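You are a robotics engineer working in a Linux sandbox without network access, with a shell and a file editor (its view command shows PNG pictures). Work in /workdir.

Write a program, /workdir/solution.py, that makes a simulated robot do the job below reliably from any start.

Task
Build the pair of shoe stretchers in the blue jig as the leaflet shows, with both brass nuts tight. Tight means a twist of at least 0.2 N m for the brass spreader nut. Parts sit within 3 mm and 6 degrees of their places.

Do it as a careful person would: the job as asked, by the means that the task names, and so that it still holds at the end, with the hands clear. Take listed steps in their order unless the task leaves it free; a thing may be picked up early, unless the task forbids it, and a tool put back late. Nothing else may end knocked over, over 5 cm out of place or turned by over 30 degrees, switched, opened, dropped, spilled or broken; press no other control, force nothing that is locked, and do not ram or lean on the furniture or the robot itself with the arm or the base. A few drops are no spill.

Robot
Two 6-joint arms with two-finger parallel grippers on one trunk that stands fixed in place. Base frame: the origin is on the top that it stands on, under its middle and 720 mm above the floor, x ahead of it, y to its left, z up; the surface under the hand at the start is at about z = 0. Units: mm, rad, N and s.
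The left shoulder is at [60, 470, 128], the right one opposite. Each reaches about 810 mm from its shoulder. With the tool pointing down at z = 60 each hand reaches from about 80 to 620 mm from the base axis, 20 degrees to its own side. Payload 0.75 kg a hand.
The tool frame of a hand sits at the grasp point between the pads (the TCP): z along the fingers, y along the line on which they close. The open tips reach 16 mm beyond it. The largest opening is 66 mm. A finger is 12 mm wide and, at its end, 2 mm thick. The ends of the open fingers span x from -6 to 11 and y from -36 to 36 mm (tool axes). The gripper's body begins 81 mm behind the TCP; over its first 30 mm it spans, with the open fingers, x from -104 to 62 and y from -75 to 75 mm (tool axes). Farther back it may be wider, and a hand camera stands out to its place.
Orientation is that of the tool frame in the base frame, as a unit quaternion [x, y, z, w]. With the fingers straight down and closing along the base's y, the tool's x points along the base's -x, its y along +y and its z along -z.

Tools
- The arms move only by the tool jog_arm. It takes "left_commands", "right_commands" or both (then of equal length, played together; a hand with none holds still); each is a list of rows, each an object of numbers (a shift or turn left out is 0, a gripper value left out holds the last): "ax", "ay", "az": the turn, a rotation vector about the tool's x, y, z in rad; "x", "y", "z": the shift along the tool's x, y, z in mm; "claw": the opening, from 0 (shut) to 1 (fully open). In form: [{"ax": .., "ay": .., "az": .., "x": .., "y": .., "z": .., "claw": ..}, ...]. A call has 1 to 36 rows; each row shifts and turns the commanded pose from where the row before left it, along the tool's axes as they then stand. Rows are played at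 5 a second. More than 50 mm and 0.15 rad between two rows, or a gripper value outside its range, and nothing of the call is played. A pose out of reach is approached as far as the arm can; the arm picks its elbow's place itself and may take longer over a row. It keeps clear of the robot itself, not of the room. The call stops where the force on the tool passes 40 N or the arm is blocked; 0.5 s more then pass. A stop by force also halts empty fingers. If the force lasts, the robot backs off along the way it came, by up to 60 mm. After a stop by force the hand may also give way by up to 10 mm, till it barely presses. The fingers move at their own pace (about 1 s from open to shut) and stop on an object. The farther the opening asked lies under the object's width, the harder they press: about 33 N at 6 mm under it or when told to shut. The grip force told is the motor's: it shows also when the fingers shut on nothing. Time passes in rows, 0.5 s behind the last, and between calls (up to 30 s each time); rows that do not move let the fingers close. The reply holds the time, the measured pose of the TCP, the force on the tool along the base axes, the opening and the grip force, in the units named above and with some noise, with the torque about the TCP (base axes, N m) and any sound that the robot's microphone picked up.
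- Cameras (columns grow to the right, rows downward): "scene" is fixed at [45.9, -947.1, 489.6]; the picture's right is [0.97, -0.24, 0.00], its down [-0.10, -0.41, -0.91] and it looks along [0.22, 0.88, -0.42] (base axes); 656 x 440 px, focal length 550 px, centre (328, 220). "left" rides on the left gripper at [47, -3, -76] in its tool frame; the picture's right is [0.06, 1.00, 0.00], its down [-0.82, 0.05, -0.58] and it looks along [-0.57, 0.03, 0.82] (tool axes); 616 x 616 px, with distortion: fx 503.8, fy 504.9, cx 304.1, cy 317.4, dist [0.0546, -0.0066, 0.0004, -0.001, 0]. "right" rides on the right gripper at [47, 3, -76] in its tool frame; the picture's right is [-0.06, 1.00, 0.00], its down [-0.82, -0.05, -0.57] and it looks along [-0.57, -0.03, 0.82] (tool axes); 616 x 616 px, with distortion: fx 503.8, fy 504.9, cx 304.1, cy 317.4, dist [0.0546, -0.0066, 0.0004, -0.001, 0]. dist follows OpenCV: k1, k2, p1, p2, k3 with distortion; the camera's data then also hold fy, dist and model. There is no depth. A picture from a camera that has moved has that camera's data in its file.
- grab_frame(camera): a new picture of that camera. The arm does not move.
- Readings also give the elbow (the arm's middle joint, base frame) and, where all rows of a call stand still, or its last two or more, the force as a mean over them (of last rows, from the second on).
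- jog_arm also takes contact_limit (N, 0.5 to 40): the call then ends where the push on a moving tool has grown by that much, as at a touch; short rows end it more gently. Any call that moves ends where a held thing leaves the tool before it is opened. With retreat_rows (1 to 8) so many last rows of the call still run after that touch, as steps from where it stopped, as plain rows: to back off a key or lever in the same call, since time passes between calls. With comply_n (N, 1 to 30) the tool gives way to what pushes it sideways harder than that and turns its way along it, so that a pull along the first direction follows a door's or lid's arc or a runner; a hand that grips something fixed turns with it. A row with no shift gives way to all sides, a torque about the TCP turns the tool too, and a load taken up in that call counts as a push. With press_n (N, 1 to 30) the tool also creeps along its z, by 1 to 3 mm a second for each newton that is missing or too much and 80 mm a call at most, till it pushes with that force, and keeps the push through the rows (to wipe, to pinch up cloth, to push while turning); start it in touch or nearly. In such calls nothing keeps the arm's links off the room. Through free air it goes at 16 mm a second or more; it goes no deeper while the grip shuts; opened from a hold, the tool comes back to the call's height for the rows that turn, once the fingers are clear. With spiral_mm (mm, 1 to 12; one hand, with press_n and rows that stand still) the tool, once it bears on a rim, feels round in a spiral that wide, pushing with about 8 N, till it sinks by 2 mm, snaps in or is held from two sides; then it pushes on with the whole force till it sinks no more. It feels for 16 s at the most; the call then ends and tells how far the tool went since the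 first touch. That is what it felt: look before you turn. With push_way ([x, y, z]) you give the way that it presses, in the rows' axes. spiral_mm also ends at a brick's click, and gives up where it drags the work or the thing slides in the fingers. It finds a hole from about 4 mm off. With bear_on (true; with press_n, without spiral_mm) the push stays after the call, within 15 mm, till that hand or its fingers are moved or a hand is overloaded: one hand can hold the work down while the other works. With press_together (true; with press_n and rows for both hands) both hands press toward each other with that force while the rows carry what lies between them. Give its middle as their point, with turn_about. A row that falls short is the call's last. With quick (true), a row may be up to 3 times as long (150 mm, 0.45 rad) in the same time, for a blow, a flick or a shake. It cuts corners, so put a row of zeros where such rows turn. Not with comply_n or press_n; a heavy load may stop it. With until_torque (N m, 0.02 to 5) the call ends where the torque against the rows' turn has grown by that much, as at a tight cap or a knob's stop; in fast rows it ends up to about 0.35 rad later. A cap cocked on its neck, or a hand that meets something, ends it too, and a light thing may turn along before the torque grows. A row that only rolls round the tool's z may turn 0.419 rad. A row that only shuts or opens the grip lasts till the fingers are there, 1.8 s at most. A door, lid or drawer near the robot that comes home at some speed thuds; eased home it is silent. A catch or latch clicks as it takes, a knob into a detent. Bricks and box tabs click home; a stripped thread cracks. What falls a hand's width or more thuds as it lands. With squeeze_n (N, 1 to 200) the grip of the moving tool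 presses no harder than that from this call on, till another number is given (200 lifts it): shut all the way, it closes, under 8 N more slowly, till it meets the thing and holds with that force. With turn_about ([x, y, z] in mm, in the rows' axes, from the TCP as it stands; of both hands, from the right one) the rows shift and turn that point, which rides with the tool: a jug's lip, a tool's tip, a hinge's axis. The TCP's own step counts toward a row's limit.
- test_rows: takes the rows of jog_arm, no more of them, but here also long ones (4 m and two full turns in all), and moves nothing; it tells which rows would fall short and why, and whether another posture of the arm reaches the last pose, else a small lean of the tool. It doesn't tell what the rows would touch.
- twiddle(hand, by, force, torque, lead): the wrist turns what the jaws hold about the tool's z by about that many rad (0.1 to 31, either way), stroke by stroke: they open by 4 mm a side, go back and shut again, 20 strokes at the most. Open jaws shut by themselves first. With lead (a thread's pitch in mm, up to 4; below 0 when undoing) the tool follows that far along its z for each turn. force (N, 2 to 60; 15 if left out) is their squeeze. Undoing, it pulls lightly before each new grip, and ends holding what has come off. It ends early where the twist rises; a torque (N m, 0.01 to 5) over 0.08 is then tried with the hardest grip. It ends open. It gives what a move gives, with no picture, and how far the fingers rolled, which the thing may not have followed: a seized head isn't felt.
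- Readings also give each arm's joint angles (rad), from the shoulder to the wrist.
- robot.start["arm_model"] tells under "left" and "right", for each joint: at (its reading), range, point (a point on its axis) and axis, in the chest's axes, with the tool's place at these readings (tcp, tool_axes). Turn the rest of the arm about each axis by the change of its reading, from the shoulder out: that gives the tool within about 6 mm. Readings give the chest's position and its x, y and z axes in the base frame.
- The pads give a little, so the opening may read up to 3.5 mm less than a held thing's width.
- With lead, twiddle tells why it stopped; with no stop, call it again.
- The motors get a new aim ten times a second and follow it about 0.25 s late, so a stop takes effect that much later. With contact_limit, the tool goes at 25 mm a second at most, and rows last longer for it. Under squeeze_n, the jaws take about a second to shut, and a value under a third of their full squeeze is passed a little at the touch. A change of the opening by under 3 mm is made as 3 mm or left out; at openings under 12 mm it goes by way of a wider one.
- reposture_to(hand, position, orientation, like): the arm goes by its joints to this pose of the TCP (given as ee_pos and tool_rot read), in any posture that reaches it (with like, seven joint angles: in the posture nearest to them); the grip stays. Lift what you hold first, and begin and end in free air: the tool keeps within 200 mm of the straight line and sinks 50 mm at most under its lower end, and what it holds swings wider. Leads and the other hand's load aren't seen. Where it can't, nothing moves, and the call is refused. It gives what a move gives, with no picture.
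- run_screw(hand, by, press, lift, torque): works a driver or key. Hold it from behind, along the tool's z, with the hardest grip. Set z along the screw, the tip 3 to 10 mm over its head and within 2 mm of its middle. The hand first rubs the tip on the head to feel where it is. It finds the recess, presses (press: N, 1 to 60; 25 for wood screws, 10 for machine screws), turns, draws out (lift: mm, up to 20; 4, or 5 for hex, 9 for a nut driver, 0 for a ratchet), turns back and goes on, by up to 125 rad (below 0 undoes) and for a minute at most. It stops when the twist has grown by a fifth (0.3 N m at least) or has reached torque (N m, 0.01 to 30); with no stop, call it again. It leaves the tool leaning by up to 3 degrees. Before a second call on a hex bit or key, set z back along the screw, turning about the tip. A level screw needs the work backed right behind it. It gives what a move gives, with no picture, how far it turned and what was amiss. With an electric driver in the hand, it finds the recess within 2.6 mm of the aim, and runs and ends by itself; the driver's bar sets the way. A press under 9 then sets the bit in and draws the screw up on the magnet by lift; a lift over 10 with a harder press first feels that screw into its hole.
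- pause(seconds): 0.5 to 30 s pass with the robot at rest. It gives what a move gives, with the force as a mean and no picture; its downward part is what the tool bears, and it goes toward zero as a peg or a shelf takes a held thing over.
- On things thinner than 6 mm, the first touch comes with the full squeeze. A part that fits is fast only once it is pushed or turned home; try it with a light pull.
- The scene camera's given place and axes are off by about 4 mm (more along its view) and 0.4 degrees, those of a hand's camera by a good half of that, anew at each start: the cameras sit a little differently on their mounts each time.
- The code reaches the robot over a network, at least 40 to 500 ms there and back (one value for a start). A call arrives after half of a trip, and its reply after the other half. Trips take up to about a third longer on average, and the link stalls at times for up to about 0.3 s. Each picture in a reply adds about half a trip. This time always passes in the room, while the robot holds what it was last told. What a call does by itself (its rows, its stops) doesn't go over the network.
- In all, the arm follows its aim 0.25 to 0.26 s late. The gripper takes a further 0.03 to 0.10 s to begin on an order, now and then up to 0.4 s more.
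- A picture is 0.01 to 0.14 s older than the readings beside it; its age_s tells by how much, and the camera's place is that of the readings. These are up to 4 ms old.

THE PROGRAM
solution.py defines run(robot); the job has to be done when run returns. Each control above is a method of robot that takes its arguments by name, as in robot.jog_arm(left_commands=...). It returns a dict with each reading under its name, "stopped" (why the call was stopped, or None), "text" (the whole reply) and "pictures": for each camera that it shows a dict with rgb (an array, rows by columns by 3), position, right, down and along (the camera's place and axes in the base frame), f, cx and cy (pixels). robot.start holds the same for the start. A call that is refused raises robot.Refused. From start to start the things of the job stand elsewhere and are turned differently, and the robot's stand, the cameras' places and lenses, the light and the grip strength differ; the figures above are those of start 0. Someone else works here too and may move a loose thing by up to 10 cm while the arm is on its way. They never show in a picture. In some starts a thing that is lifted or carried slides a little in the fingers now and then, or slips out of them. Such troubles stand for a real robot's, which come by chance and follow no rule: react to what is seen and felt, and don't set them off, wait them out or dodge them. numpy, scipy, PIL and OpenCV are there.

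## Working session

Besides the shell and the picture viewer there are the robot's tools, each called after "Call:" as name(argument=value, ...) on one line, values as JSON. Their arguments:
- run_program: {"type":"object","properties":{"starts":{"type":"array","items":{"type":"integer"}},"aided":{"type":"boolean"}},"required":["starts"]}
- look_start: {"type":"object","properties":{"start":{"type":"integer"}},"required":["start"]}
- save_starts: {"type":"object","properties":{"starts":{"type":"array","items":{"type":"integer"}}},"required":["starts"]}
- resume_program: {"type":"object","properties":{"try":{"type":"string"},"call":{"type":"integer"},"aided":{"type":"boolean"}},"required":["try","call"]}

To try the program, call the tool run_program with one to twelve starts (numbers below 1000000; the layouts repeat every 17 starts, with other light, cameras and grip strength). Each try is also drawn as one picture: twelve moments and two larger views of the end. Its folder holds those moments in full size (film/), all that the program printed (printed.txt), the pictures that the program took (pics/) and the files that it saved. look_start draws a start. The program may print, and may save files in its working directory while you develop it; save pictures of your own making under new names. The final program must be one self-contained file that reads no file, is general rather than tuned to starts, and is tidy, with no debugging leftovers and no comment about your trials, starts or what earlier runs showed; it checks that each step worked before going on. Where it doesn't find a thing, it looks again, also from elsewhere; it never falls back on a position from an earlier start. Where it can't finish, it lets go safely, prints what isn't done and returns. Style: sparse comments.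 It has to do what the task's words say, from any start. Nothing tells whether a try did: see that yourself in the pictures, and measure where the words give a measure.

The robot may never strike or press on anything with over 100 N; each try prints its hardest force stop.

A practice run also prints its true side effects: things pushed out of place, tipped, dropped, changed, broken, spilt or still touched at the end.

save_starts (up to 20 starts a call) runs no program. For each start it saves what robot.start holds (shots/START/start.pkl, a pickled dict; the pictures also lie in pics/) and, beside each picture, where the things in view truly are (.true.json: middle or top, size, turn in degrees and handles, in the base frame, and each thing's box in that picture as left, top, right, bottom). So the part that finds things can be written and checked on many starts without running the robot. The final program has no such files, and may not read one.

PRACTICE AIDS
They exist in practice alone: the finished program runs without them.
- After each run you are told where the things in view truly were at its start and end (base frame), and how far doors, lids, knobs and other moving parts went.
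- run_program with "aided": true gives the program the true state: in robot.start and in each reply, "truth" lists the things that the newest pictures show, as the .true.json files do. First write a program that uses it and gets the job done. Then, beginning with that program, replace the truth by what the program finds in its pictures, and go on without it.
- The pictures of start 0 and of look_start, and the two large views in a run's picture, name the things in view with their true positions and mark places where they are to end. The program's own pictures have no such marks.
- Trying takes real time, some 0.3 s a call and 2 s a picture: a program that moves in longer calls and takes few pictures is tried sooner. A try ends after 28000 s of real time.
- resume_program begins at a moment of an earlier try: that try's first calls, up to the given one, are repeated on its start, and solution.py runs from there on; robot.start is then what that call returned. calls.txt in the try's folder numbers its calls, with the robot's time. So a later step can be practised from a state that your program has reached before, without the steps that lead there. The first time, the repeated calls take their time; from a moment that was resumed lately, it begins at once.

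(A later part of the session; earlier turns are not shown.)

Call:
run_program(starts=[8,9])

```text
start 8: the program crashed; ended at 14 s after 9 calls; force stops 0; side effects: none; picture: runs/007_start8/film.png
truly, at the start (base frame, mm): stretcher spine middle [343.0, 175.0, 39.0], turned -90.0 degrees; cedar toe half middle [407.0, -233.0, 27.0], turned -90.0 degrees; cedar toe half middle [407.0, -166.0, 27.0], turned -90.0 degrees; cedar heel block middle [249.0, -150.0, 32.0], turned 167.0 degrees; spreader wedge middle [456.0, 368.0, 24.0], turned -27.0 degrees; stretcher spine middle [343.0, 270.0, 39.0], turned -90.0 degrees; cedar toe half middle [440.0, -451.0, 22.0], turned 138.0 degrees; cedar toe half middle [407.0, -301.0, 27.0], turned -90.0 degrees; cedar heel block middle [222.0, -301.0, 32.0], turned 155.0 degrees; spreader wedge middle [348.0, 365.0, 24.0], turned -90.0 degrees; brass spreader nut middle [282.0, 401.0, 17.0], turned -11.0 degrees; brass spreader nut middle [235.0, -392.0, 17.0], turned -10.0 degrees; stretcher jig middle [348.0, 0.0, 18.0], turned -90.0 degrees; stretcher board middle [348.0, 0.0, 11.0], turned -90.0 degrees; leaflet middle [640.0, -19.0, 133.0], turned -90.0 degrees
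truly, at the end (base frame, mm): stretcher spine middle [343.0, 175.0, 39.0], turned -90.0 degrees; cedar toe half middle [407.0, -233.0, 27.0], turned -90.0 degrees; cedar toe half middle [407.0, -166.0, 27.0], turned -90.0 degrees; cedar heel block middle [249.0, -150.0, 32.0], turned 167.0 degrees; spreader wedge middle [456.0, 368.0, 24.0], turned -27.0 degrees; stretcher spine middle [343.0, 270.0, 39.0], turned -90.0 degrees; cedar toe half middle [440.0, -451.0, 22.0], turned 138.0 degrees; cedar toe half middle [407.0, -301.0, 27.0], turned -90.0 degrees; cedar heel block middle [222.0, -301.0, 32.0], turned 155.0 degrees; brass spreader nut middle [235.0, -392.0, 17.0], turned -10.0 degrees; stretcher jig middle [348.0, 0.0, 18.0], turned -90.0 degrees; stretcher board middle [348.0, 0.0, 11.0], turned -90.0 degrees; leaflet middle [640.0, -19.0, 133.0], turned -90.0 degrees
Traceback (most recent call last):
  File "solution.py", line 20, in run
    joints([q+band*a for a in (3,-2.7,2.4,-2.1,1.8,-1.5,1.2,-.9,.6,0)]); note('dither1')
    ~~~~~~^^^^^^^^^^^^^^^^^^^^^^^^^^^^^^^^^^^^^^^^^^^^^^^^^^^^^^^^^^^^^
  File "solution.py", line 12, in joints
    def joints(qs): A.play([fk(q,-1) for q in qs])
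                    ~~~~~~^^^^^^^^^^^^^^^^^^^^^^^^
  File "/workdir/my/xlib.py", line 36, in play
    r=s.robot.jog_arm(**{s.name+'_commands':rows},**kw)
Refused: row 2 steps farther than a row can; nothing moved

start 9: the program crashed; ended at 16 s after 9 calls; force stops 0; side effects: none; picture: runs/007_start9/film.png
truly, at the start (base frame, mm): stretcher spine middle [343.0, 175.0, 39.0], turned -90.0 degrees; cedar toe half middle [407.0, -233.0, 27.0], turned -90.0 degrees; cedar toe half middle [407.0, -166.0, 27.0], turned -90.0 degrees; cedar heel block middle [220.0, -331.0, 32.0], turned -87.0 degrees; spreader wedge middle [322.0, 380.0, 24.0], turned 102.0 degrees; stretcher spine middle [343.0, 270.0, 39.0], turned -90.0 degrees; cedar toe half middle [350.0, -452.0, 22.0], turned 139.0 degrees; cedar toe half middle [407.0, -301.0, 27.0], turned -90.0 degrees; cedar heel block middle [178.0, -219.0, 27.0], turned -42.0 degrees; spreader wedge middle [476.0, 377.0, 24.0], turned 48.0 degrees; brass spreader nut middle [215.0, 430.0, 12.0], turned 2.0 degrees; brass spreader nut middle [200.0, -431.0, 11.0], turned -115.0 degrees; stretcher jig middle [348.0, 0.0, 18.0], turned -90.0 degrees; stretcher board middle [348.0, 0.0, 11.0], turned -90.0 degrees; leaflet middle [621.0, -54.0, 133.0], turned -88.0 degrees
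truly, at the end (base frame, mm): stretcher spine middle [343.0, 175.0, 39.0], turned -90.0 degrees; cedar toe half middle [407.0, -233.0, 27.0], turned -90.0 degrees; cedar toe half middle [407.0, -166.0, 27.0], turned -90.0 degrees; cedar heel block middle [220.0, -331.0, 32.0], turned -87.0 degrees; spreader wedge middle [322.0, 380.0, 24.0], turned 102.0 degrees; stretcher spine middle [343.0, 270.0, 39.0], turned -90.0 degrees; cedar toe half middle [407.0, -301.0, 27.0], turned -90.0 degrees; cedar heel block middle [178.0, -219.0, 27.0], turned -42.0 degrees; spreader wedge middle [476.0, 377.0, 24.0], turned 48.0 degrees; brass spreader nut middle [200.0, -431.0, 11.0], turned -115.0 degrees; stretcher jig middle [348.0, 0.0, 18.0], turned -90.0 degrees; stretcher board middle [348.0, 0.0, 11.0], turned -90.0 degrees; leaflet middle [621.0, -54.0, 133.0], turned -88.0 degrees
Traceback (most recent call last):
  File "solution.py", line 20, in run
    joints([q+band*a for a in (3,-2.7,2.4,-2.1,1.8,-1.5,1.2,-.9,.6,0)]); note('dither1')
    ~~~~~~^^^^^^^^^^^^^^^^^^^^^^^^^^^^^^^^^^^^^^^^^^^^^^^^^^^^^^^^^^^^^
  File "solution.py", line 12, in joints
    def joints(qs): A.play([fk(q,-1) for q in qs])
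                    ~~~~~~^^^^^^^^^^^^^^^^^^^^^^^^
  File "/workdir/my/xlib.py", line 36, in play
    r=s.robot.jog_arm(**{s.name+'_commands':rows},**kw)
Refused: row 2 steps farther than a row can; nothing moved
```

```bash
cd /workdir; ls -la my runs; cat solution.py
```

```text
my:
total 43232
drwxr-xr-x 3 agent agent     4096 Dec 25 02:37 .
drwxr-xr-x 7 agent agent     4096 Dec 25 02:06 ..
drwxr-xr-x 2 agent agent     4096 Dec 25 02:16 __pycache__
-rw-r--r-- 1 agent agent  1987695 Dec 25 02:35 a.png
-rw-r--r-- 1 agent agent   764209 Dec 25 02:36 b.png
-rw-r--r-- 1 agent agent  1105450 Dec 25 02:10 c.png
-rw-r--r-- 1 agent agent     2288 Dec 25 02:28 cal1.py
-rw-r--r-- 1 agent agent      919 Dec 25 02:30 cal2.py
-rw-r--r-- 1 agent agent     1516 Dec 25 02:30 cal3.py
-rw-r--r-- 1 agent agent     3350 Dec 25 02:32 cal4.py
-rw-r--r-- 1 agent agent     1509 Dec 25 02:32 cal5.py
-rw-r--r-- 1 agent agent   102410 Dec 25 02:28 cams1.pkl
-rw-r--r-- 1 agent agent   225387 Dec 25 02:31 cams2.pkl
-rw-r--r-- 1 agent agent   104435 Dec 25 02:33 cams3.pkl
-rw-r--r-- 1 agent agent      843 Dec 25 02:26 crop.py
-rw-r--r-- 1 agent agent     1035 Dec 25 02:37 fit_heel.py
-rw-r--r-- 1 agent agent     2336 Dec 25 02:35 fit_rest.py
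-rw-r--r-- 1 agent agent     2033 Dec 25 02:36 fit_rest2.py
-rw-r--r-- 1 agent agent      519 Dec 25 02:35 fit_spine.py
-rw-r--r-- 1 agent agent      955 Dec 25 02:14 fric.py
-rw-r--r-- 1 agent agent      639 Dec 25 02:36 heel.pkl
-rw-r--r-- 1 agent agent 31948928 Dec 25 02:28 jigmean.npy
-rw-r--r-- 1 agent agent     1086 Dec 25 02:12 kin.py
-rw-r--r-- 1 agent agent      669 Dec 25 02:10 mont.py
-rw-r--r-- 1 agent agent      172 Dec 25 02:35 nut.pkl
-rw-r--r-- 1 agent agent      668 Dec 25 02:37 o1.txt
-rw-r--r-- 1 agent agent      667 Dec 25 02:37 o2.txt
-rw-r--r-- 1 agent agent     5493 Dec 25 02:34 parts0.py
-rw-r--r-- 1 agent agent  2700345 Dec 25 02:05 scenes0.png
-rw-r--r-- 1 agent agent  2871116 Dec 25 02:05 scenes1.png
-rw-r--r-- 1 agent agent  2301948 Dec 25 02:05 scenes2.png
-rw-r--r-- 1 agent agent     3297 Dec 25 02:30 shapefit.py
-rw-r--r-- 1 agent agent      938 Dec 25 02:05 sheet.py
-rw-r--r-- 1 agent agent      867 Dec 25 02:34 spine.pkl
-rw-r--r-- 1 agent agent      867 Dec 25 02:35 spine2.pkl
-rw-r--r-- 1 agent agent      947 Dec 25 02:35 toe.pkl
-rw-r--r-- 1 agent agent     1039 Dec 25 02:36 toe2.pkl
-rw-r--r-- 1 agent agent     6739 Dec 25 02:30 vis0.py
-rw-r--r-- 1 agent agent      339 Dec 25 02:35 wedge.pkl
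-rw-r--r-- 1 agent agent     4055 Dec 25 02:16 xlib.py

runs:
total 56
drwxr-xr-x 14 agent agent 4096 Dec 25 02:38 .
drwxr-xr-x  7 agent agent 4096 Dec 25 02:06 ..
drwxr-xr-x  3 agent agent 4096 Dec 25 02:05 002_start1
drwxr-xr-x  4 agent agent 4096 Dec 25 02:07 003_start0
drwxr-xr-x  4 agent agent 4096 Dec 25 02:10 004_start0
drwxr-xr-x  4 agent agent 4096 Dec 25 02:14 005_start1
drwxr-xr-x  4 agent agent 4096 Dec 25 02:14 005_start2
drwxr-xr-x  4 agent agent 4096 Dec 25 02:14 005_start3
drwxr-xr-x  4 agent agent 4096 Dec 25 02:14 005_start4
drwxr-xr-x  4 agent agent 4096 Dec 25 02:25 006_start3
drwxr-xr-x  4 agent agent 4096 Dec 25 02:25 006_start5
drwxr-xr-x  4 agent agent 4096 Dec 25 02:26 006_start7
drwxr-xr-x  4 agent agent 4096 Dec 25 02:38 007_start8
drwxr-xr-x  4 agent agent 4096 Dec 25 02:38 007_start9
import sys; sys.path.insert(0,'/workdir/my')
from xlib import *
def run(robot):
    L=Arm(robot,'left'); A=Arm(robot,'right'); rng=np.random.default_rng(0)
    L.go([300,300,220],DOWN)
    rec=[]
    def note(tag,want=None): rec.append((tag,A.cp.copy(),A.cR.copy(),A.p.copy(),A.R.copy(),A.q.copy(),A.r['right_ft_force'],A.r['right_moment'],A.r['time']))
    p=np.array([380,-70,100.])
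    r=robot.reposture_to(hand='right',position=p.tolist(),orientation=[0,1,0,0]); A.read(r); A.cp=p; A.cR=DOWN; log(r['text']); note('repost')
    A.pause(1); note('pause')
    band=np.array([6,15,12,6,3,10])*1e-3
    def joints(qs): A.play([fk(q,-1) for q in qs])
    def target(): return ik(np.array([rng.uniform(260,410),rng.uniform(-85,-35),rng.uniform(70,100)]),Rz(rng.uniform(-5,5))@Ry(rng.uniform(-3,3))@Rx(rng.uniform(-3,3))@DOWN,-1)
    for k in range(6):
        q=target(); A.goq(q); note('plain')
        joints([q]*3); note('plain+')
        joints([q+band*a for a in (2,2,-1.8,-1.8,1.5,1.5,-1.3,-1.3,1.1,1.1,-.9,-.9,.7,.7,-.5,-.5,0)]); note('dither2')
        joints([q]*3); note('dither2+')
        q=target(); A.goq(q); note('plain')
        joints([q+band*a for a in (3,-2.7,2.4,-2.1,1.8,-1.5,1.2,-.9,.6,0)]); note('dither1')
        joints([q]*3); note('dither1+')
    # slow descent
    for k in range(2):
        p=np.array([390,-60,100.]); A.go(p,DOWN); note('top')
        for i in range(6):
            p=p-[0,0,6]; A.go(p,DOWN,step=1.5); note('desc')
    # touch the jig
    A.go([330,-55,60],DOWN,claw=0); A.go([330,-55,60],DOWN,claw=0); A.shot('shut'); note('above')
    r=robot.jog_arm(right_commands=[dict(z=3)]*14,contact_limit=4); A.read(r); log(r['text']); note('touch')
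    r=robot.jog_arm(right_commands=[dict(z=0)]*3); A.read(r); log(r['text']); note('still')
    A.shot('touch')
    r=robot.jog_arm(right_commands=[dict(z=0)]*8,press_n=10); A.read(r); log(r['text']); note('press')
    r=robot.jog_arm(right_commands=[dict(z=0)]*3); A.read(r); log(r['text']); note('still')
    A.shot('press')
    r=robot.jog_arm(right_commands=[dict(z=-10)]*4); A.read(r); note('up')
    r=robot.jog_arm(right_commands=[dict(z=3)]*20,contact_limit=10,retreat_rows=1); A.read(r); log(r['text']); note('touch10')
    r=robot.jog_arm(right_commands=[dict(z=-10)]*8); A.read(r); note('up')
    for c in (0.25,0.5,0.75,1):
        r=robot.jog_arm(right_commands=[dict(claw=c)]); A.read(r); note('claw'); A.shot('claw')
    pickle.dump(rec,open('rec.pkl','wb')); dump()
```

```bash
cd /workdir/my; cat kin.py xlib.py
```

```text
import numpy as np
from scipy.spatial.transform import Rotation as Rot
def rx(a): c,s=np.cos(a),np.sin(a); return np.array([[1,0,0],[0,c,-s],[0,s,c]])
def ry(a): c,s=np.cos(a),np.sin(a); return np.array([[c,0,s],[0,1,0],[-s,0,c]])
def rz(a): c,s=np.cos(a),np.sin(a); return np.array([[c,-s,0],[s,c,0],[0,0,1]])
UP=np.array([59.55,0,300.]); FORE=300.; HAND=199.75
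def fk(q,side):
    # side +1 left, -1 right; q 6 joints
    p=np.array([60,470.*side,128]); R=rz(-side*q[0])@ry(q[1]); p=p+R@UP
    R=R@ry(q[2]); p=p+R[:,2]*FORE
    R=R@rz(-side*q[3])@ry(q[4]); p=p+R[:,2]*HAND
    return p,R@rz(-side*q[5])
def ik(p,R,side):
    w=p-R[:,2]*HAND-np.array([60,470.*side,128])
    psi=np.arctan2(w[1],w[0]); r=np.hypot(w[0],w[1]); d=np.hypot(r,w[2]); a=np.linalg.norm(UP); off=np.arctan2(UP[0],UP[2])
    c=(d*d-a*a-FORE**2)/(2*a*FORE); e=np.arccos(np.clip(c,-1,1))
    q2=np.arctan2(r,w[2])-np.arctan2(FORE*np.sin(e),a+FORE*np.cos(e))-off
    q3=e+off
    M=(rz(psi)@ry(q2+q3)).T@R
    a4,a5,a6=Rot.from_matrix(M).as_euler('ZYZ')
    return np.array([-side*psi,q2,q3,-side*a4,a5,-side*a6])
import numpy as np, os, sys, pickle, time
from scipy.spatial.transform import Rotation as Rot
from kin import *
np.set_printoptions(precision=2,suppress=True,linewidth=160)
DOWN = np.array([[-1,0,0],[0,1,0],[0,0,-1.]])
def Rz(a): return rz(np.radians(a))
def Ry(a): return ry(np.radians(a))
def Rx(a): return rx(np.radians(a))
LOG=[]; CALLS=[]
def log(*a):
    with open('log.txt','a') as f: print(*a,file=f)
LO=np.array([-3,-1.75,0.36,-3,-1.8,-3]); HI=np.array([3,1.18,3.05,3,2.15,3.])
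BODY=np.array([[x,y,z] for x in(-104,62) for y in(-75,75) for z in(-81,-130)]+[[x,y,16] for x in(-6,11) for y in(-36,36)],float)
def feasible(p,R,side,zmin=70):
    q=ik(p,R,side)
    if (q<LO).any() or (q>HI).any() or q[4]<0.3: return None
    b=p+BODY@R.T
    if b[:,2].min()<zmin: return None
    if ((abs(b[:,1])<300)&(b[:,0]>500+b[:,2]*0.72)).any(): return None
    if (np.hypot(b[:,0],b[:,1])<110).any(): return None
    return q
class Arm:
    def __init__(s, robot, name):
        s.robot=robot; s.name=name; s.side=1 if name=='left' else -1
        s.read(robot.start); s.cp=s.p.copy(); s.cR=s.R.copy()
    def read(s,r):
        s.r=r; s.p=np.array(r[s.name+'_ee_pos']); s.R=Rot.from_quat(r[s.name+'_tool_rot']).as_matrix(); s.q=np.delete(np.array(r[s.name+'_joint angles']),2)
    def play(s,poses,claw=None,**kw):
        for k in range(0,len(poses),36):
            rows=[]
            for p,R in poses[k:k+36]:
                row=dict(zip(['x','y','z','ax','ay','az'],map(float,[*(s.cR.T@(p-s.cp)),*Rot.from_matrix(s.cR.T@R).as_rotvec()])))
                if claw is not None: row['claw']=claw
                rows.append(row); s.cp,s.cR=np.array(p,float),R
            t=time.time()
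            r=s.robot.jog_arm(**{s.name+'_commands':rows},**kw)
            s.read(r)
            e=np.degrees(Rot.from_matrix(s.R@s.cR.T).as_rotvec())
            log(s.name,'go',s.cp,'err',s.p-s.cp, e,'lag',(ik(s.cp,s.cR,s.side)-s.q)*1000, r['stopped'], 'F',r[s.name+'_ft_force'],'w',r[s.name+'_gripper_width'], round(time.time()-t,2), r['time'])
            CALLS.append((s.name,s.cp.copy(),s.cR.copy(),{k:v for k,v in r.items() if k not in('truth','pictures')}))
            if np.linalg.norm(s.p-s.cp)>20 or np.linalg.norm(e)>4 or r['stopped']:
                log(r['text']); s.cp=s.p.copy(); s.cR=s.R.copy(); break
        return r
    def go(s,p,R,claw=None,step=45,**kw):
        p=np.array(p,float)
        rv=Rot.from_matrix(s.cR.T@R).as_rotvec()
        n=int(max(1,np.ceil(np.linalg.norm(p-s.cp)/step),np.ceil(np.linalg.norm(rv)/0.14)))
        return s.play([(s.cp+(p-s.cp)*i/n,s.cR@Rot.from_rotvec(rv*i/n).as_matrix()) for i in range(1,n+1)],claw,**kw)
    def goq(s,q,claw=None,lift=0):
        q0=ik(s.cp,s.cR,s.side); n=1
        while True:
            P=[fk(q0+(q-q0)*i/n,s.side) for i in range(n+1)]
            P=[(p+[0,0,lift*np.sin(np.pi*i/n)],R) for i,(p,R) in enumerate(P)]
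            if all(np.linalg.norm(a[0]-b[0])<48 and Rot.from_matrix(a[1].T@b[1]).magnitude()<0.148 for a,b in zip(P,P[1:])): break
            n+=1
        return s.play(P[1:],claw)
    def shot(s,tag=''):
        g=s.robot.grab_frame(camera=s.name)
        pic=g['pictures'][s.name]
        LOG.append(dict(tag=tag,hand=s.name,pic=pic,p=s.p.copy(),R=s.R.copy(),q=s.q.copy(),cp=s.cp.copy(),cR=s.cR.copy(),truth=g.get('truth'),w=s.r[s.name+'_gripper_width'],F=s.r[s.name+'_ft_force']))
        log('shot',len(LOG)-1,tag)
        return pic
    def viewpose(s,target,dist,yaw=0,elev=55,roll=0):
        R=Rz(yaw)@Ry(elev-55)@Rx(roll)@DOWN
        cam=np.array([47,-3*s.side,-76.]); along=np.array([-0.52,0.03*s.side,0.85])
        return np.array(target)-R@(cam+along*dist),R
    def pause(s,t=0.5):
        r=s.robot.pause(seconds=t); s.read(r); return r
def dump(): pickle.dump(LOG,open('log.pkl','wb')); pickle.dump(CALLS,open('calls.pkl','wb'))
def tour(q0,items):
    out=[]; items=list(items); w=np.array([2,2,2,1,1,1])
    while items:
        k=int(np.argmin([np.abs((i[0]-q0)*w).max() for i in items])); it=items.pop(k); out.append(it); q0=it[0]
    return out
```

```bash
cd /workdir/my; cat vis0.py parts0.py
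```

```text
import numpy as np, cv2, pickle, sys
from scipy.spatial import ConvexHull
from scipy.spatial.transform import Rotation as Rot
np.set_printoptions(precision=2,suppress=True,linewidth=170)
def T_(R=None,p=(0,0,0)):
    T=np.eye(4); T[:3,3]=p
    if R is not None: T[:3,:3]=R
    return T
def inv(T): return T_(T[:3,:3].T,-T[:3,:3].T@T[:3,3])
def app(T,X): return X@T[:3,:3].T+T[:3,3]
def exp6(v): return T_(Rot.from_rotvec(v[3:]).as_matrix(),v[:3])
def log6(T): return np.r_[T[:3,3],Rot.from_matrix(T[:3,:3]).as_rotvec()]
def rrect(cx,cy,lx,ly,r,n=5):
    a=np.linspace(0,np.pi/2,n+1); out=[]
    for k,(sx,sy) in enumerate(((1,1),(-1,1),(-1,-1),(1,-1))):
        out.append(np.c_[cx+sx*(lx/2-r)+r*np.cos(a+k*np.pi/2),cy+sy*(ly/2-r)+r*np.sin(a+k*np.pi/2)])
    return np.vstack(out)
def ring(cx,cy,r,n=20):
    a=np.arange(n)*2*np.pi/n; return np.c_[cx+r*np.cos(a),cy+r*np.sin(a)]
def at(xy,z): return np.c_[xy,np.full(len(xy),z,float)]
class Shape:
    def __init__(s): s.solids=[]; s.E=[]; s.V=[]
    def solid(s,V,sharp=40,tag=0,draw=True):
        V=np.asarray(V,float); h=ConvexHull(V); eq=h.equations; s.V.append(V[h.vertices])
        s.solids.append(np.unique(np.round(eq,6),axis=0))
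        if not draw: return s
        for f,(tri,nb) in enumerate(zip(h.simplices,h.neighbors)):
            for k in range(3):
                g=nb[k]; c=eq[f,:3]@eq[g,:3]
                if g>f and c<0.999999:
                    s.edge(V[tri[(k+1)%3]],V[tri[(k+2)%3]],eq[f,:3],eq[g,:3],1 if c<np.cos(np.radians(sharp)) else 0,tag)
        return s
    def edge(s,a,b,n1,n2,kind,tag):
        n=int(np.ceil(np.linalg.norm(b-a)/12))
        for i in range(n): s.E.append(np.r_[a+(b-a)*i/n,a+(b-a)*(i+1)/n,n1,n2,kind,tag])
    def loop(s,P,n,tag,closed=True):
        P=np.asarray(P,float); n=np.asarray(n,float)
        for a,b in list(zip(P,np.roll(P,-1,0)))[:None if closed else -1]: s.edge(a,b,n,n,2,tag)
        return s
    def done(s): s.E=np.array(s.E); return s
    def hides(s,eye,X,skin=0.25):
        hid=np.zeros(len(X),bool)
        for eq in s.solids:
            a=eq[:,:3]@eye+eq[:,3]+skin; b=X@eq[:,:3].T+eq[:,3]+skin
            with np.errstate(divide='ignore',invalid='ignore'): t=a/(a-b)
            t0=np.where((a>0)&(b<=0),t,0).max(1); t1=np.where((a<=0)&(b>0),t,1).min(1)
            hid|=(t0<t1)&~((a>0)&(b>0)).any(1)
        return hid
    def outline(s,T,view,step=4):
        eye=inv(T)[:3,3]; E=s.E; d=eye-E[:,:3]; d/=np.linalg.norm(d,axis=1)[:,None]
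        f1=(d*E[:,6:9]).sum(1); f2=(d*E[:,9:12]).sum(1); sil=f1*f2<0
        A=app(T,E[:,:3]); B=app(T,E[:,3:6])
        k=(sil|((E[:,12]>0)&(np.minimum(f1,f2)>0.15)))&(A[:,2]>15)&(B[:,2]>15)
        E,A,B,sil=E[k],A[k],B[k],sil[k]; a=view.proj(A); b=view.proj(B)
        k=(np.abs((a+b)/2-view.size/2)<view.size/2+40).all(1); E,a,b,sil=E[k],a[k],b[k],sil[k]
        ln=np.linalg.norm(b-a,axis=1); cum=np.r_[0,np.cumsum(ln)]; u=np.arange(step/2,cum[-1],step)
        i=np.searchsorted(cum,u)-1; t=((u-cum[i])/ln[i])[:,None]
        X=E[i,:3]*(1-t)+E[i,3:6]*t; tn=(b-a)[i]/ln[i,None]; nr=np.c_[tn[:,1],-tn[:,0]]
        uv=view.proj(app(T,X)); out=view.proj(app(T,X+0.2*(E[i,6:9]+E[i,9:12])))-uv
        nr*=np.where(sil[i]&((out*nr).sum(1)<0),-1,1)[:,None]
        k=~s.hides(eye,X)&view.clear(uv)
        return X[k],uv[k],nr[k],sil[i][k],E[i,13][k]
_maps={}
class View:
    def __init__(s,pic,fingers=True):
        s.f=pic['f']; s.c=np.array([pic['cx'],pic['cy']]); im=pic['rgb']; s.size=np.array(im.shape[1::-1])
        if 'dist' in pic:
            key=(s.f,pic['fy'],*s.c,*pic['dist'])
            if key not in _maps:
                K=np.array([[s.f,0,s.c[0]],[0,pic['fy'],s.c[1]],[0,0,1]]); K2=K.copy(); K2[1,1]=s.f
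                _maps[key]=cv2.initUndistortRectifyMap(K,np.array(pic['dist'],float),None,K2,tuple(s.size),cv2.CV_32FC1)
            im=cv2.remap(im,*_maps[key],cv2.INTER_CUBIC)
        s.rgb=im; s.im=cv2.GaussianBlur(im.astype(np.float32),(0,0),0.7)
        R=np.array([pic['right'],pic['down'],pic['along']]).T; s.T=T_(Rot.from_matrix(R).as_matrix(),pic['position'])
        m=np.zeros(im.shape[:2],np.uint8); m[14:-14,14:-14]=1
        if fingers:
            cv2.fillPoly(m,[np.array(p) for p in ([[0,255],[140,215],[158,268],[30,616],[0,616]],[[616,245],[472,195],[458,255],[570,616],[616,616]])],0)
        s.mask=m
    def proj(s,X): return X[:,:2]/X[:,2:]*s.f+s.c
    def clear(s,uv):
        i=np.clip(np.round(uv),0,s.size-1).astype(int); return s.mask[i[:,1],i[:,0]]>0
    def profile(s,im,uv,nr,d):
        tn=np.c_[-nr[:,1],nr[:,0]]; out=0
        for o in(-1.2,0,1.2):
            m=((uv+o*tn)[:,None]+nr[:,None]*d[None,:,None]).astype(np.float32)
            out=out+cv2.remap(im,m[...,0],m[...,1],cv2.INTER_LINEAR,borderMode=cv2.BORDER_REPLICATE)
        return out/3
def find_edges(view,uv,nr,rng,im=None,signed=False,floor=3):
    d=np.arange(-int(rng)-2,int(rng)+3,1.)
    P=view.profile(view.im if im is None else im,uv,nr,d)
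    g=(P[:,2:]-P[:,:-2])/2
    g=np.linalg.norm(g,axis=2) if g.ndim==3 else (np.maximum(-g,0) if signed else np.abs(g))
    c=g[:,1:-1]; pk=(c>=g[:,:-2])&(c>g[:,2:]); d=d[2:-2]
    sc=pk*np.sqrt(c)*np.exp(-(d/rng)**2*1.5); k=sc.argmax(1); r=np.arange(len(k))
    a,b,c2=g[r,k],g[r,k+1],g[r,k+2]
    off=d[k]+0.5*(a-c2)/np.minimum(a-2*b+c2,-1e-6)
    w=pk[r,k]*np.clip((b-floor*0.4)/floor,0,1)
    return np.where(w>0,off,0),w
def jac(view,Xc,nr):
    z=Xc[:,2:]; g=np.c_[nr,-(nr*Xc[:,:2]).sum(1,keepdims=True)/z]*view.f/z
    return np.c_[g,np.cross(Xc,g)]   # left twist in camera frame
def draw(view,items,path=None,scale=1):
    im=cv2.resize(view.rgb[:,:,::-1],None,fx=scale,fy=scale,interpolation=cv2.INTER_CUBIC)
    for sh,T in items:
        X,uv,nr,sil,tag=sh.outline(T,view,3)
        for p,k in zip(uv,sil): cv2.circle(im,tuple(int(v) for v in (p+0.5)*scale-0.5+0.5),0 if scale<2 else 1,(0,255,0) if k else (0,0,255),-1)
    im=np.ascontiguousarray(im[::-1,::-1])
    if path: cv2.imwrite(path,im)
    return im
def grid(ims,cols,path):
    ims=list(ims)
    while len(ims)%cols: ims.append(np.zeros_like(ims[0]))
    cv2.imwrite(path,np.vstack([np.hstack(ims[i:i+cols]) for i in range(0,len(ims),cols)]))
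def rectify(view,Tc,x0,x1,y0,y1,z,res):
    xs=np.arange(x1,x0,-res); ys=np.arange(y1,y0,-res); Y,X=np.meshgrid(ys,xs)
    P=app(inv(Tc),np.c_[X.ravel(),Y.ravel(),np.full(X.size,z)]); uv=view.proj(P); ok=view.clear(uv)&(P[:,2]>0)
    m=uv.reshape(*X.shape,2).astype(np.float32)
    return cv2.remap(view.rgb,m[...,0],m[...,1],cv2.INTER_CUBIC),ok.reshape(X.shape)

def fingermask(v):
    m=np.ones(v.mask.shape,np.uint8)
    cv2.fillPoly(m,[np.array(p) for p in ([[0,225],[140,185],[165,268],[40,616],[0,616]],[[616,225],[468,185],[452,255],[565,616],[616,616]])],0)
    return m
from shapefit import *
from kin import rx,ry,rz
def top_of(eq,xy):
    up=eq[eq[:,2]>0.05]; return np.c_[xy,(-(xy@up[:,:2].T+up[:,3])/up[:,2]).min(1)]
NT=9
TP=dict(hx0=15,hy0=16,hx1=58,hy1=14,hr=3.5,**{f'x{i}':v for i,v in enumerate([0,15,30,45,60,75,88,98,105])},**{f'w{i}':v for i,v in enumerate([29,31.5,33,33,31,26,19,11,3])},**{f'h{i}':v for i,v in enumerate([30,31,32,33,29,24,18.5,13,8])},
  u0=.88,u1=.98,u3=.96,u4=.85,v5=.9,v6=.97,v7=.995,v2=.38)
def toe(p,m=1):
    sec=np.array([(0,0),(p['u0'],0),(p['u1'],.2),(1,p['v2']),(p['u3'],.58),(p['u4'],.76),(.66,p['v5']),(.45,p['v6']),(.22,p['v7']),(0,1)])
    s=Shape().solid(np.vstack([np.c_[np.full(len(sec),p[f'x{i}']),sec*[m*p[f'w{i}'],p[f'h{i}']]] for i in range(NT)]),sharp=50)
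    for k in '01':
        c=ring(p['hx'+k],m*p['hy'+k],p['hr'],16); s.loop(top_of(s.solids[0],c),[0,0,1],1); s.loop(at(c,0),[0,0,-1],1)
    return s.done()
HZ=[0,8,16,25,34,42]
HP=dict(hx0=-15,hx1=-42,hr=3.5,H=42,**{f'a{i}':v for i,v in enumerate([20,22,23,23,21.5,18.5])},**{f'L{i}':v for i,v in enumerate([51,54,55,55,53,49])},c0=31,c5=31,f5=0)
def heel(p):
    a=np.linspace(-np.pi/2,np.pi/2,15); V=[]
    for i,z in enumerate(HZ):
        c=p['c0']+(p['c5']-p['c0'])*z/42; xy=np.c_[-c-(p[f'L{i}']-c)*np.cos(a),p[f'a{i}']*np.sin(a)]; f=p['f5']*z/42
        V.append(at(np.vstack([xy,[[f,p[f'a{i}']],[f,-p[f'a{i}']]]]),z*p['H']/42))
    s=Shape().solid(np.vstack(V),sharp=50)
    for k in '01':
        c=ring(p['hx'+k],0,p['hr'],16); s.loop(at(c,p['H']),[0,0,1],1); s.loop(at(c,0),[0,0,-1],1)
    return s.done()
WPp=dict(lx=30,ly=40,r=5,z0=19,H=27,f=0.8,b0=6.5,b1=9,sx=15,hr=3.5)
def wedge(p):
    f=p['f']; s=Shape().solid(np.vstack([at(rrect(0,0,p['lx']-2*d,p['ly']-2*d,p['r']-d,4),z) for d,z in((f,p['z0']),(0,p['z0']+f),(0,p['H']-f),(f,p['H']))]),sharp=60)
    s.solid(np.vstack([at(box(-p['sx'],p['sx'],-b,b),z) for b,z in((p['b0'],0),(p['b1'],p['z0']+0.4))]))
    c=ring(0,0,p['hr'],16); s.loop(at(c,p['H']),[0,0,1],1); s.loop(at(c,0),[0,0,-1],1)
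    return s.done()
NP=dict(r=12.6,H=12,hr=3)
def nut(p):
    s=Shape().solid(prism(ring(0,0,p['r'],32),0,p['H'])); c=ring(0,0,p['hr'],16); s.loop(at(c,p['H']),[0,0,1],1); s.loop(at(c,0),[0,0,-1],1)
    return s.done()
SP=dict(t=4,hl=58,hw=30,t0=132,L=206,tw=60,r=4,u0=54,u1=58,u2=132,u3=136,uw=28,uh=22,ty=8,tz=14,tr=4,p0=12,p1=39,ph=27,p2=157,y2=26,h2=27,p3=200,y3=24,h3=19,pr=3,pt=1.8,pc=3,sx=175,sr=3,sh=57,st=2.2)
def pin(x,y,z0,z1,r,rt,c): return np.vstack([at(ring(x,y,r,16),z0),at(ring(x,y,r,16),z1-c),at(ring(x,y,rt,16),z1)])
def spine(p):
    s=Shape()
    s.solid(prism(rrect(p['hl']/2,0,p['hl'],p['hw'],p['r'],4),0,p['t'])); s.solid(prism(rrect((p['t0']+p['L'])/2,0,p['L']-p['t0'],p['tw'],p['r'],4),0,p['t']))
    for a,b in(('u0','u1'),('u2','u3')): s.solid(prism(box(p[a],p[b],-p['uw']/2,p['uw']/2),p['t']-1,p['uh']))
    for m in(-1,1):
        c=ring(m*p['ty'],p['tz'],p['tr'],20); s.solid(np.vstack([np.c_[np.full(20,x),c] for x in(p['u1']-1,p['u2']+1)]))
    for x,y,h in((p['p0'],0,p['ph']),(p['p1'],0,p['ph']),(p['p2'],p['y2'],p['h2']),(p['p2'],-p['y2'],p['h2']),(p['p3'],p['y3'],p['h3']),(p['p3'],-p['y3'],p['h3'])):
        s.solid(pin(x,y,p['t']-1,h,p['pr'],p['pt'],p['pc']),sharp=50)
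    s.solid(pin(p['sx'],0,p['t']-1,p['sh'],p['sr'],p['st'],1),sharp=40)
    return s.done()
CAM=pickle.load(open('/workdir/my/cams3.pkl','rb'))
_L={}
def views(s,idx):
    if s not in _L: _L[s]=pickle.load(open(f'/workdir/runs/006_start{s}/log.pkl','rb'))
    out=[]
    for i in idx:
        v=View(_L[s][i]['pic']); v.mask&=fingermask(v); v.T=CAM[s,i][0]; out.append(v)
    return out
def fit_obj(sh,To,V,rngs,W=WC*0.01):
    for rng in rngs:
        Js=[];rs=[];ws=[]
        for v in V:
            T=inv(v.T)@To; X,uv,nr,sil,tag=sh.outline(T,v)
            if len(X)<3: continue
            off,w=find_edges(v,uv,nr,rng); g=jac(v,app(T,X),nr)[:,:3]@T[:3,:3]
            Js.append(np.c_[g,np.cross(X,g)]); rs.append(off); ws.append(w)
        J=np.vstack(Js); r=np.concatenate(rs); w0=np.concatenate(ws); d=np.zeros(6); s=max(rng/2,0.6)
        for it in range(6):
            w=w0/(1+((r-J@d)/s)**2)**2/s**2/4; d=np.linalg.solve(J.T@(J*w[:,None])+W,J.T@(w*r)); s=max(s*0.75,rng/8,0.6)
        To=To@exp6(d)
    return To,(w0/(1+((r-J@d)/1.5)**2)).mean()
def pose(c,R,mid): return T_(R,np.array(c,float)-R@mid)
def joint(build,par,free,groups,rounds,sig=(0.5,0.0015)):
    W=np.diag(1/np.array([sig[0]]*3+[sig[1]]*3)**2)
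    for k,rng in enumerate(rounds):
        sh=build(par); obs=[]
        for g in groups:
            g['T'],g['sc']=fit_obj(sh,g['T'],g['V'],[rng,rng]); g['obs']=[dict(view=v,T=inv(v.T)@g['T'],T0=inv(v.T)@g['T'],W=W) for v in g['V']]; obs+=g['obs']
        fit_shape(build,par,free,obs,[rng],reg=0.3 if k>2 else 1,step=3,verbose=k==len(rounds)-1)
    for g in groups: print('   ',g['T'][:3,3],Rot.from_matrix(g['T'][:3,:3]).as_euler('ZYX',degrees=True),round(g['sc'],2))
    return obs
def show(sh,obs,path,n=8,half=150,size=460):
    ims=[]
    for k in np.linspace(0,len(obs)-1,n).astype(int):
        o=obs[k]; sc=size/half/2; im=draw(o['view'],[(sh,o['T'])],scale=sc); c=(615-o['view'].proj(app(o['T'],np.vstack(sh.V))))*sc; c=((c.min(0)+c.max(0))/2).astype(int)
        im=cv2.copyMakeBorder(im,size,size,size,size,0); ims.append(im[c[1]+size//2:c[1]+size//2+size,c[0]+size//2:c[0]+size//2+size])
    grid(ims,4,path)
def best_of(sh,c,mid,Rs,V):
    r=[fit_obj(sh,pose(c,R,mid),V,[20,12,8,5]) for R in Rs]; return max(r,key=lambda a:a[1])[0]
d2=np.radians
```

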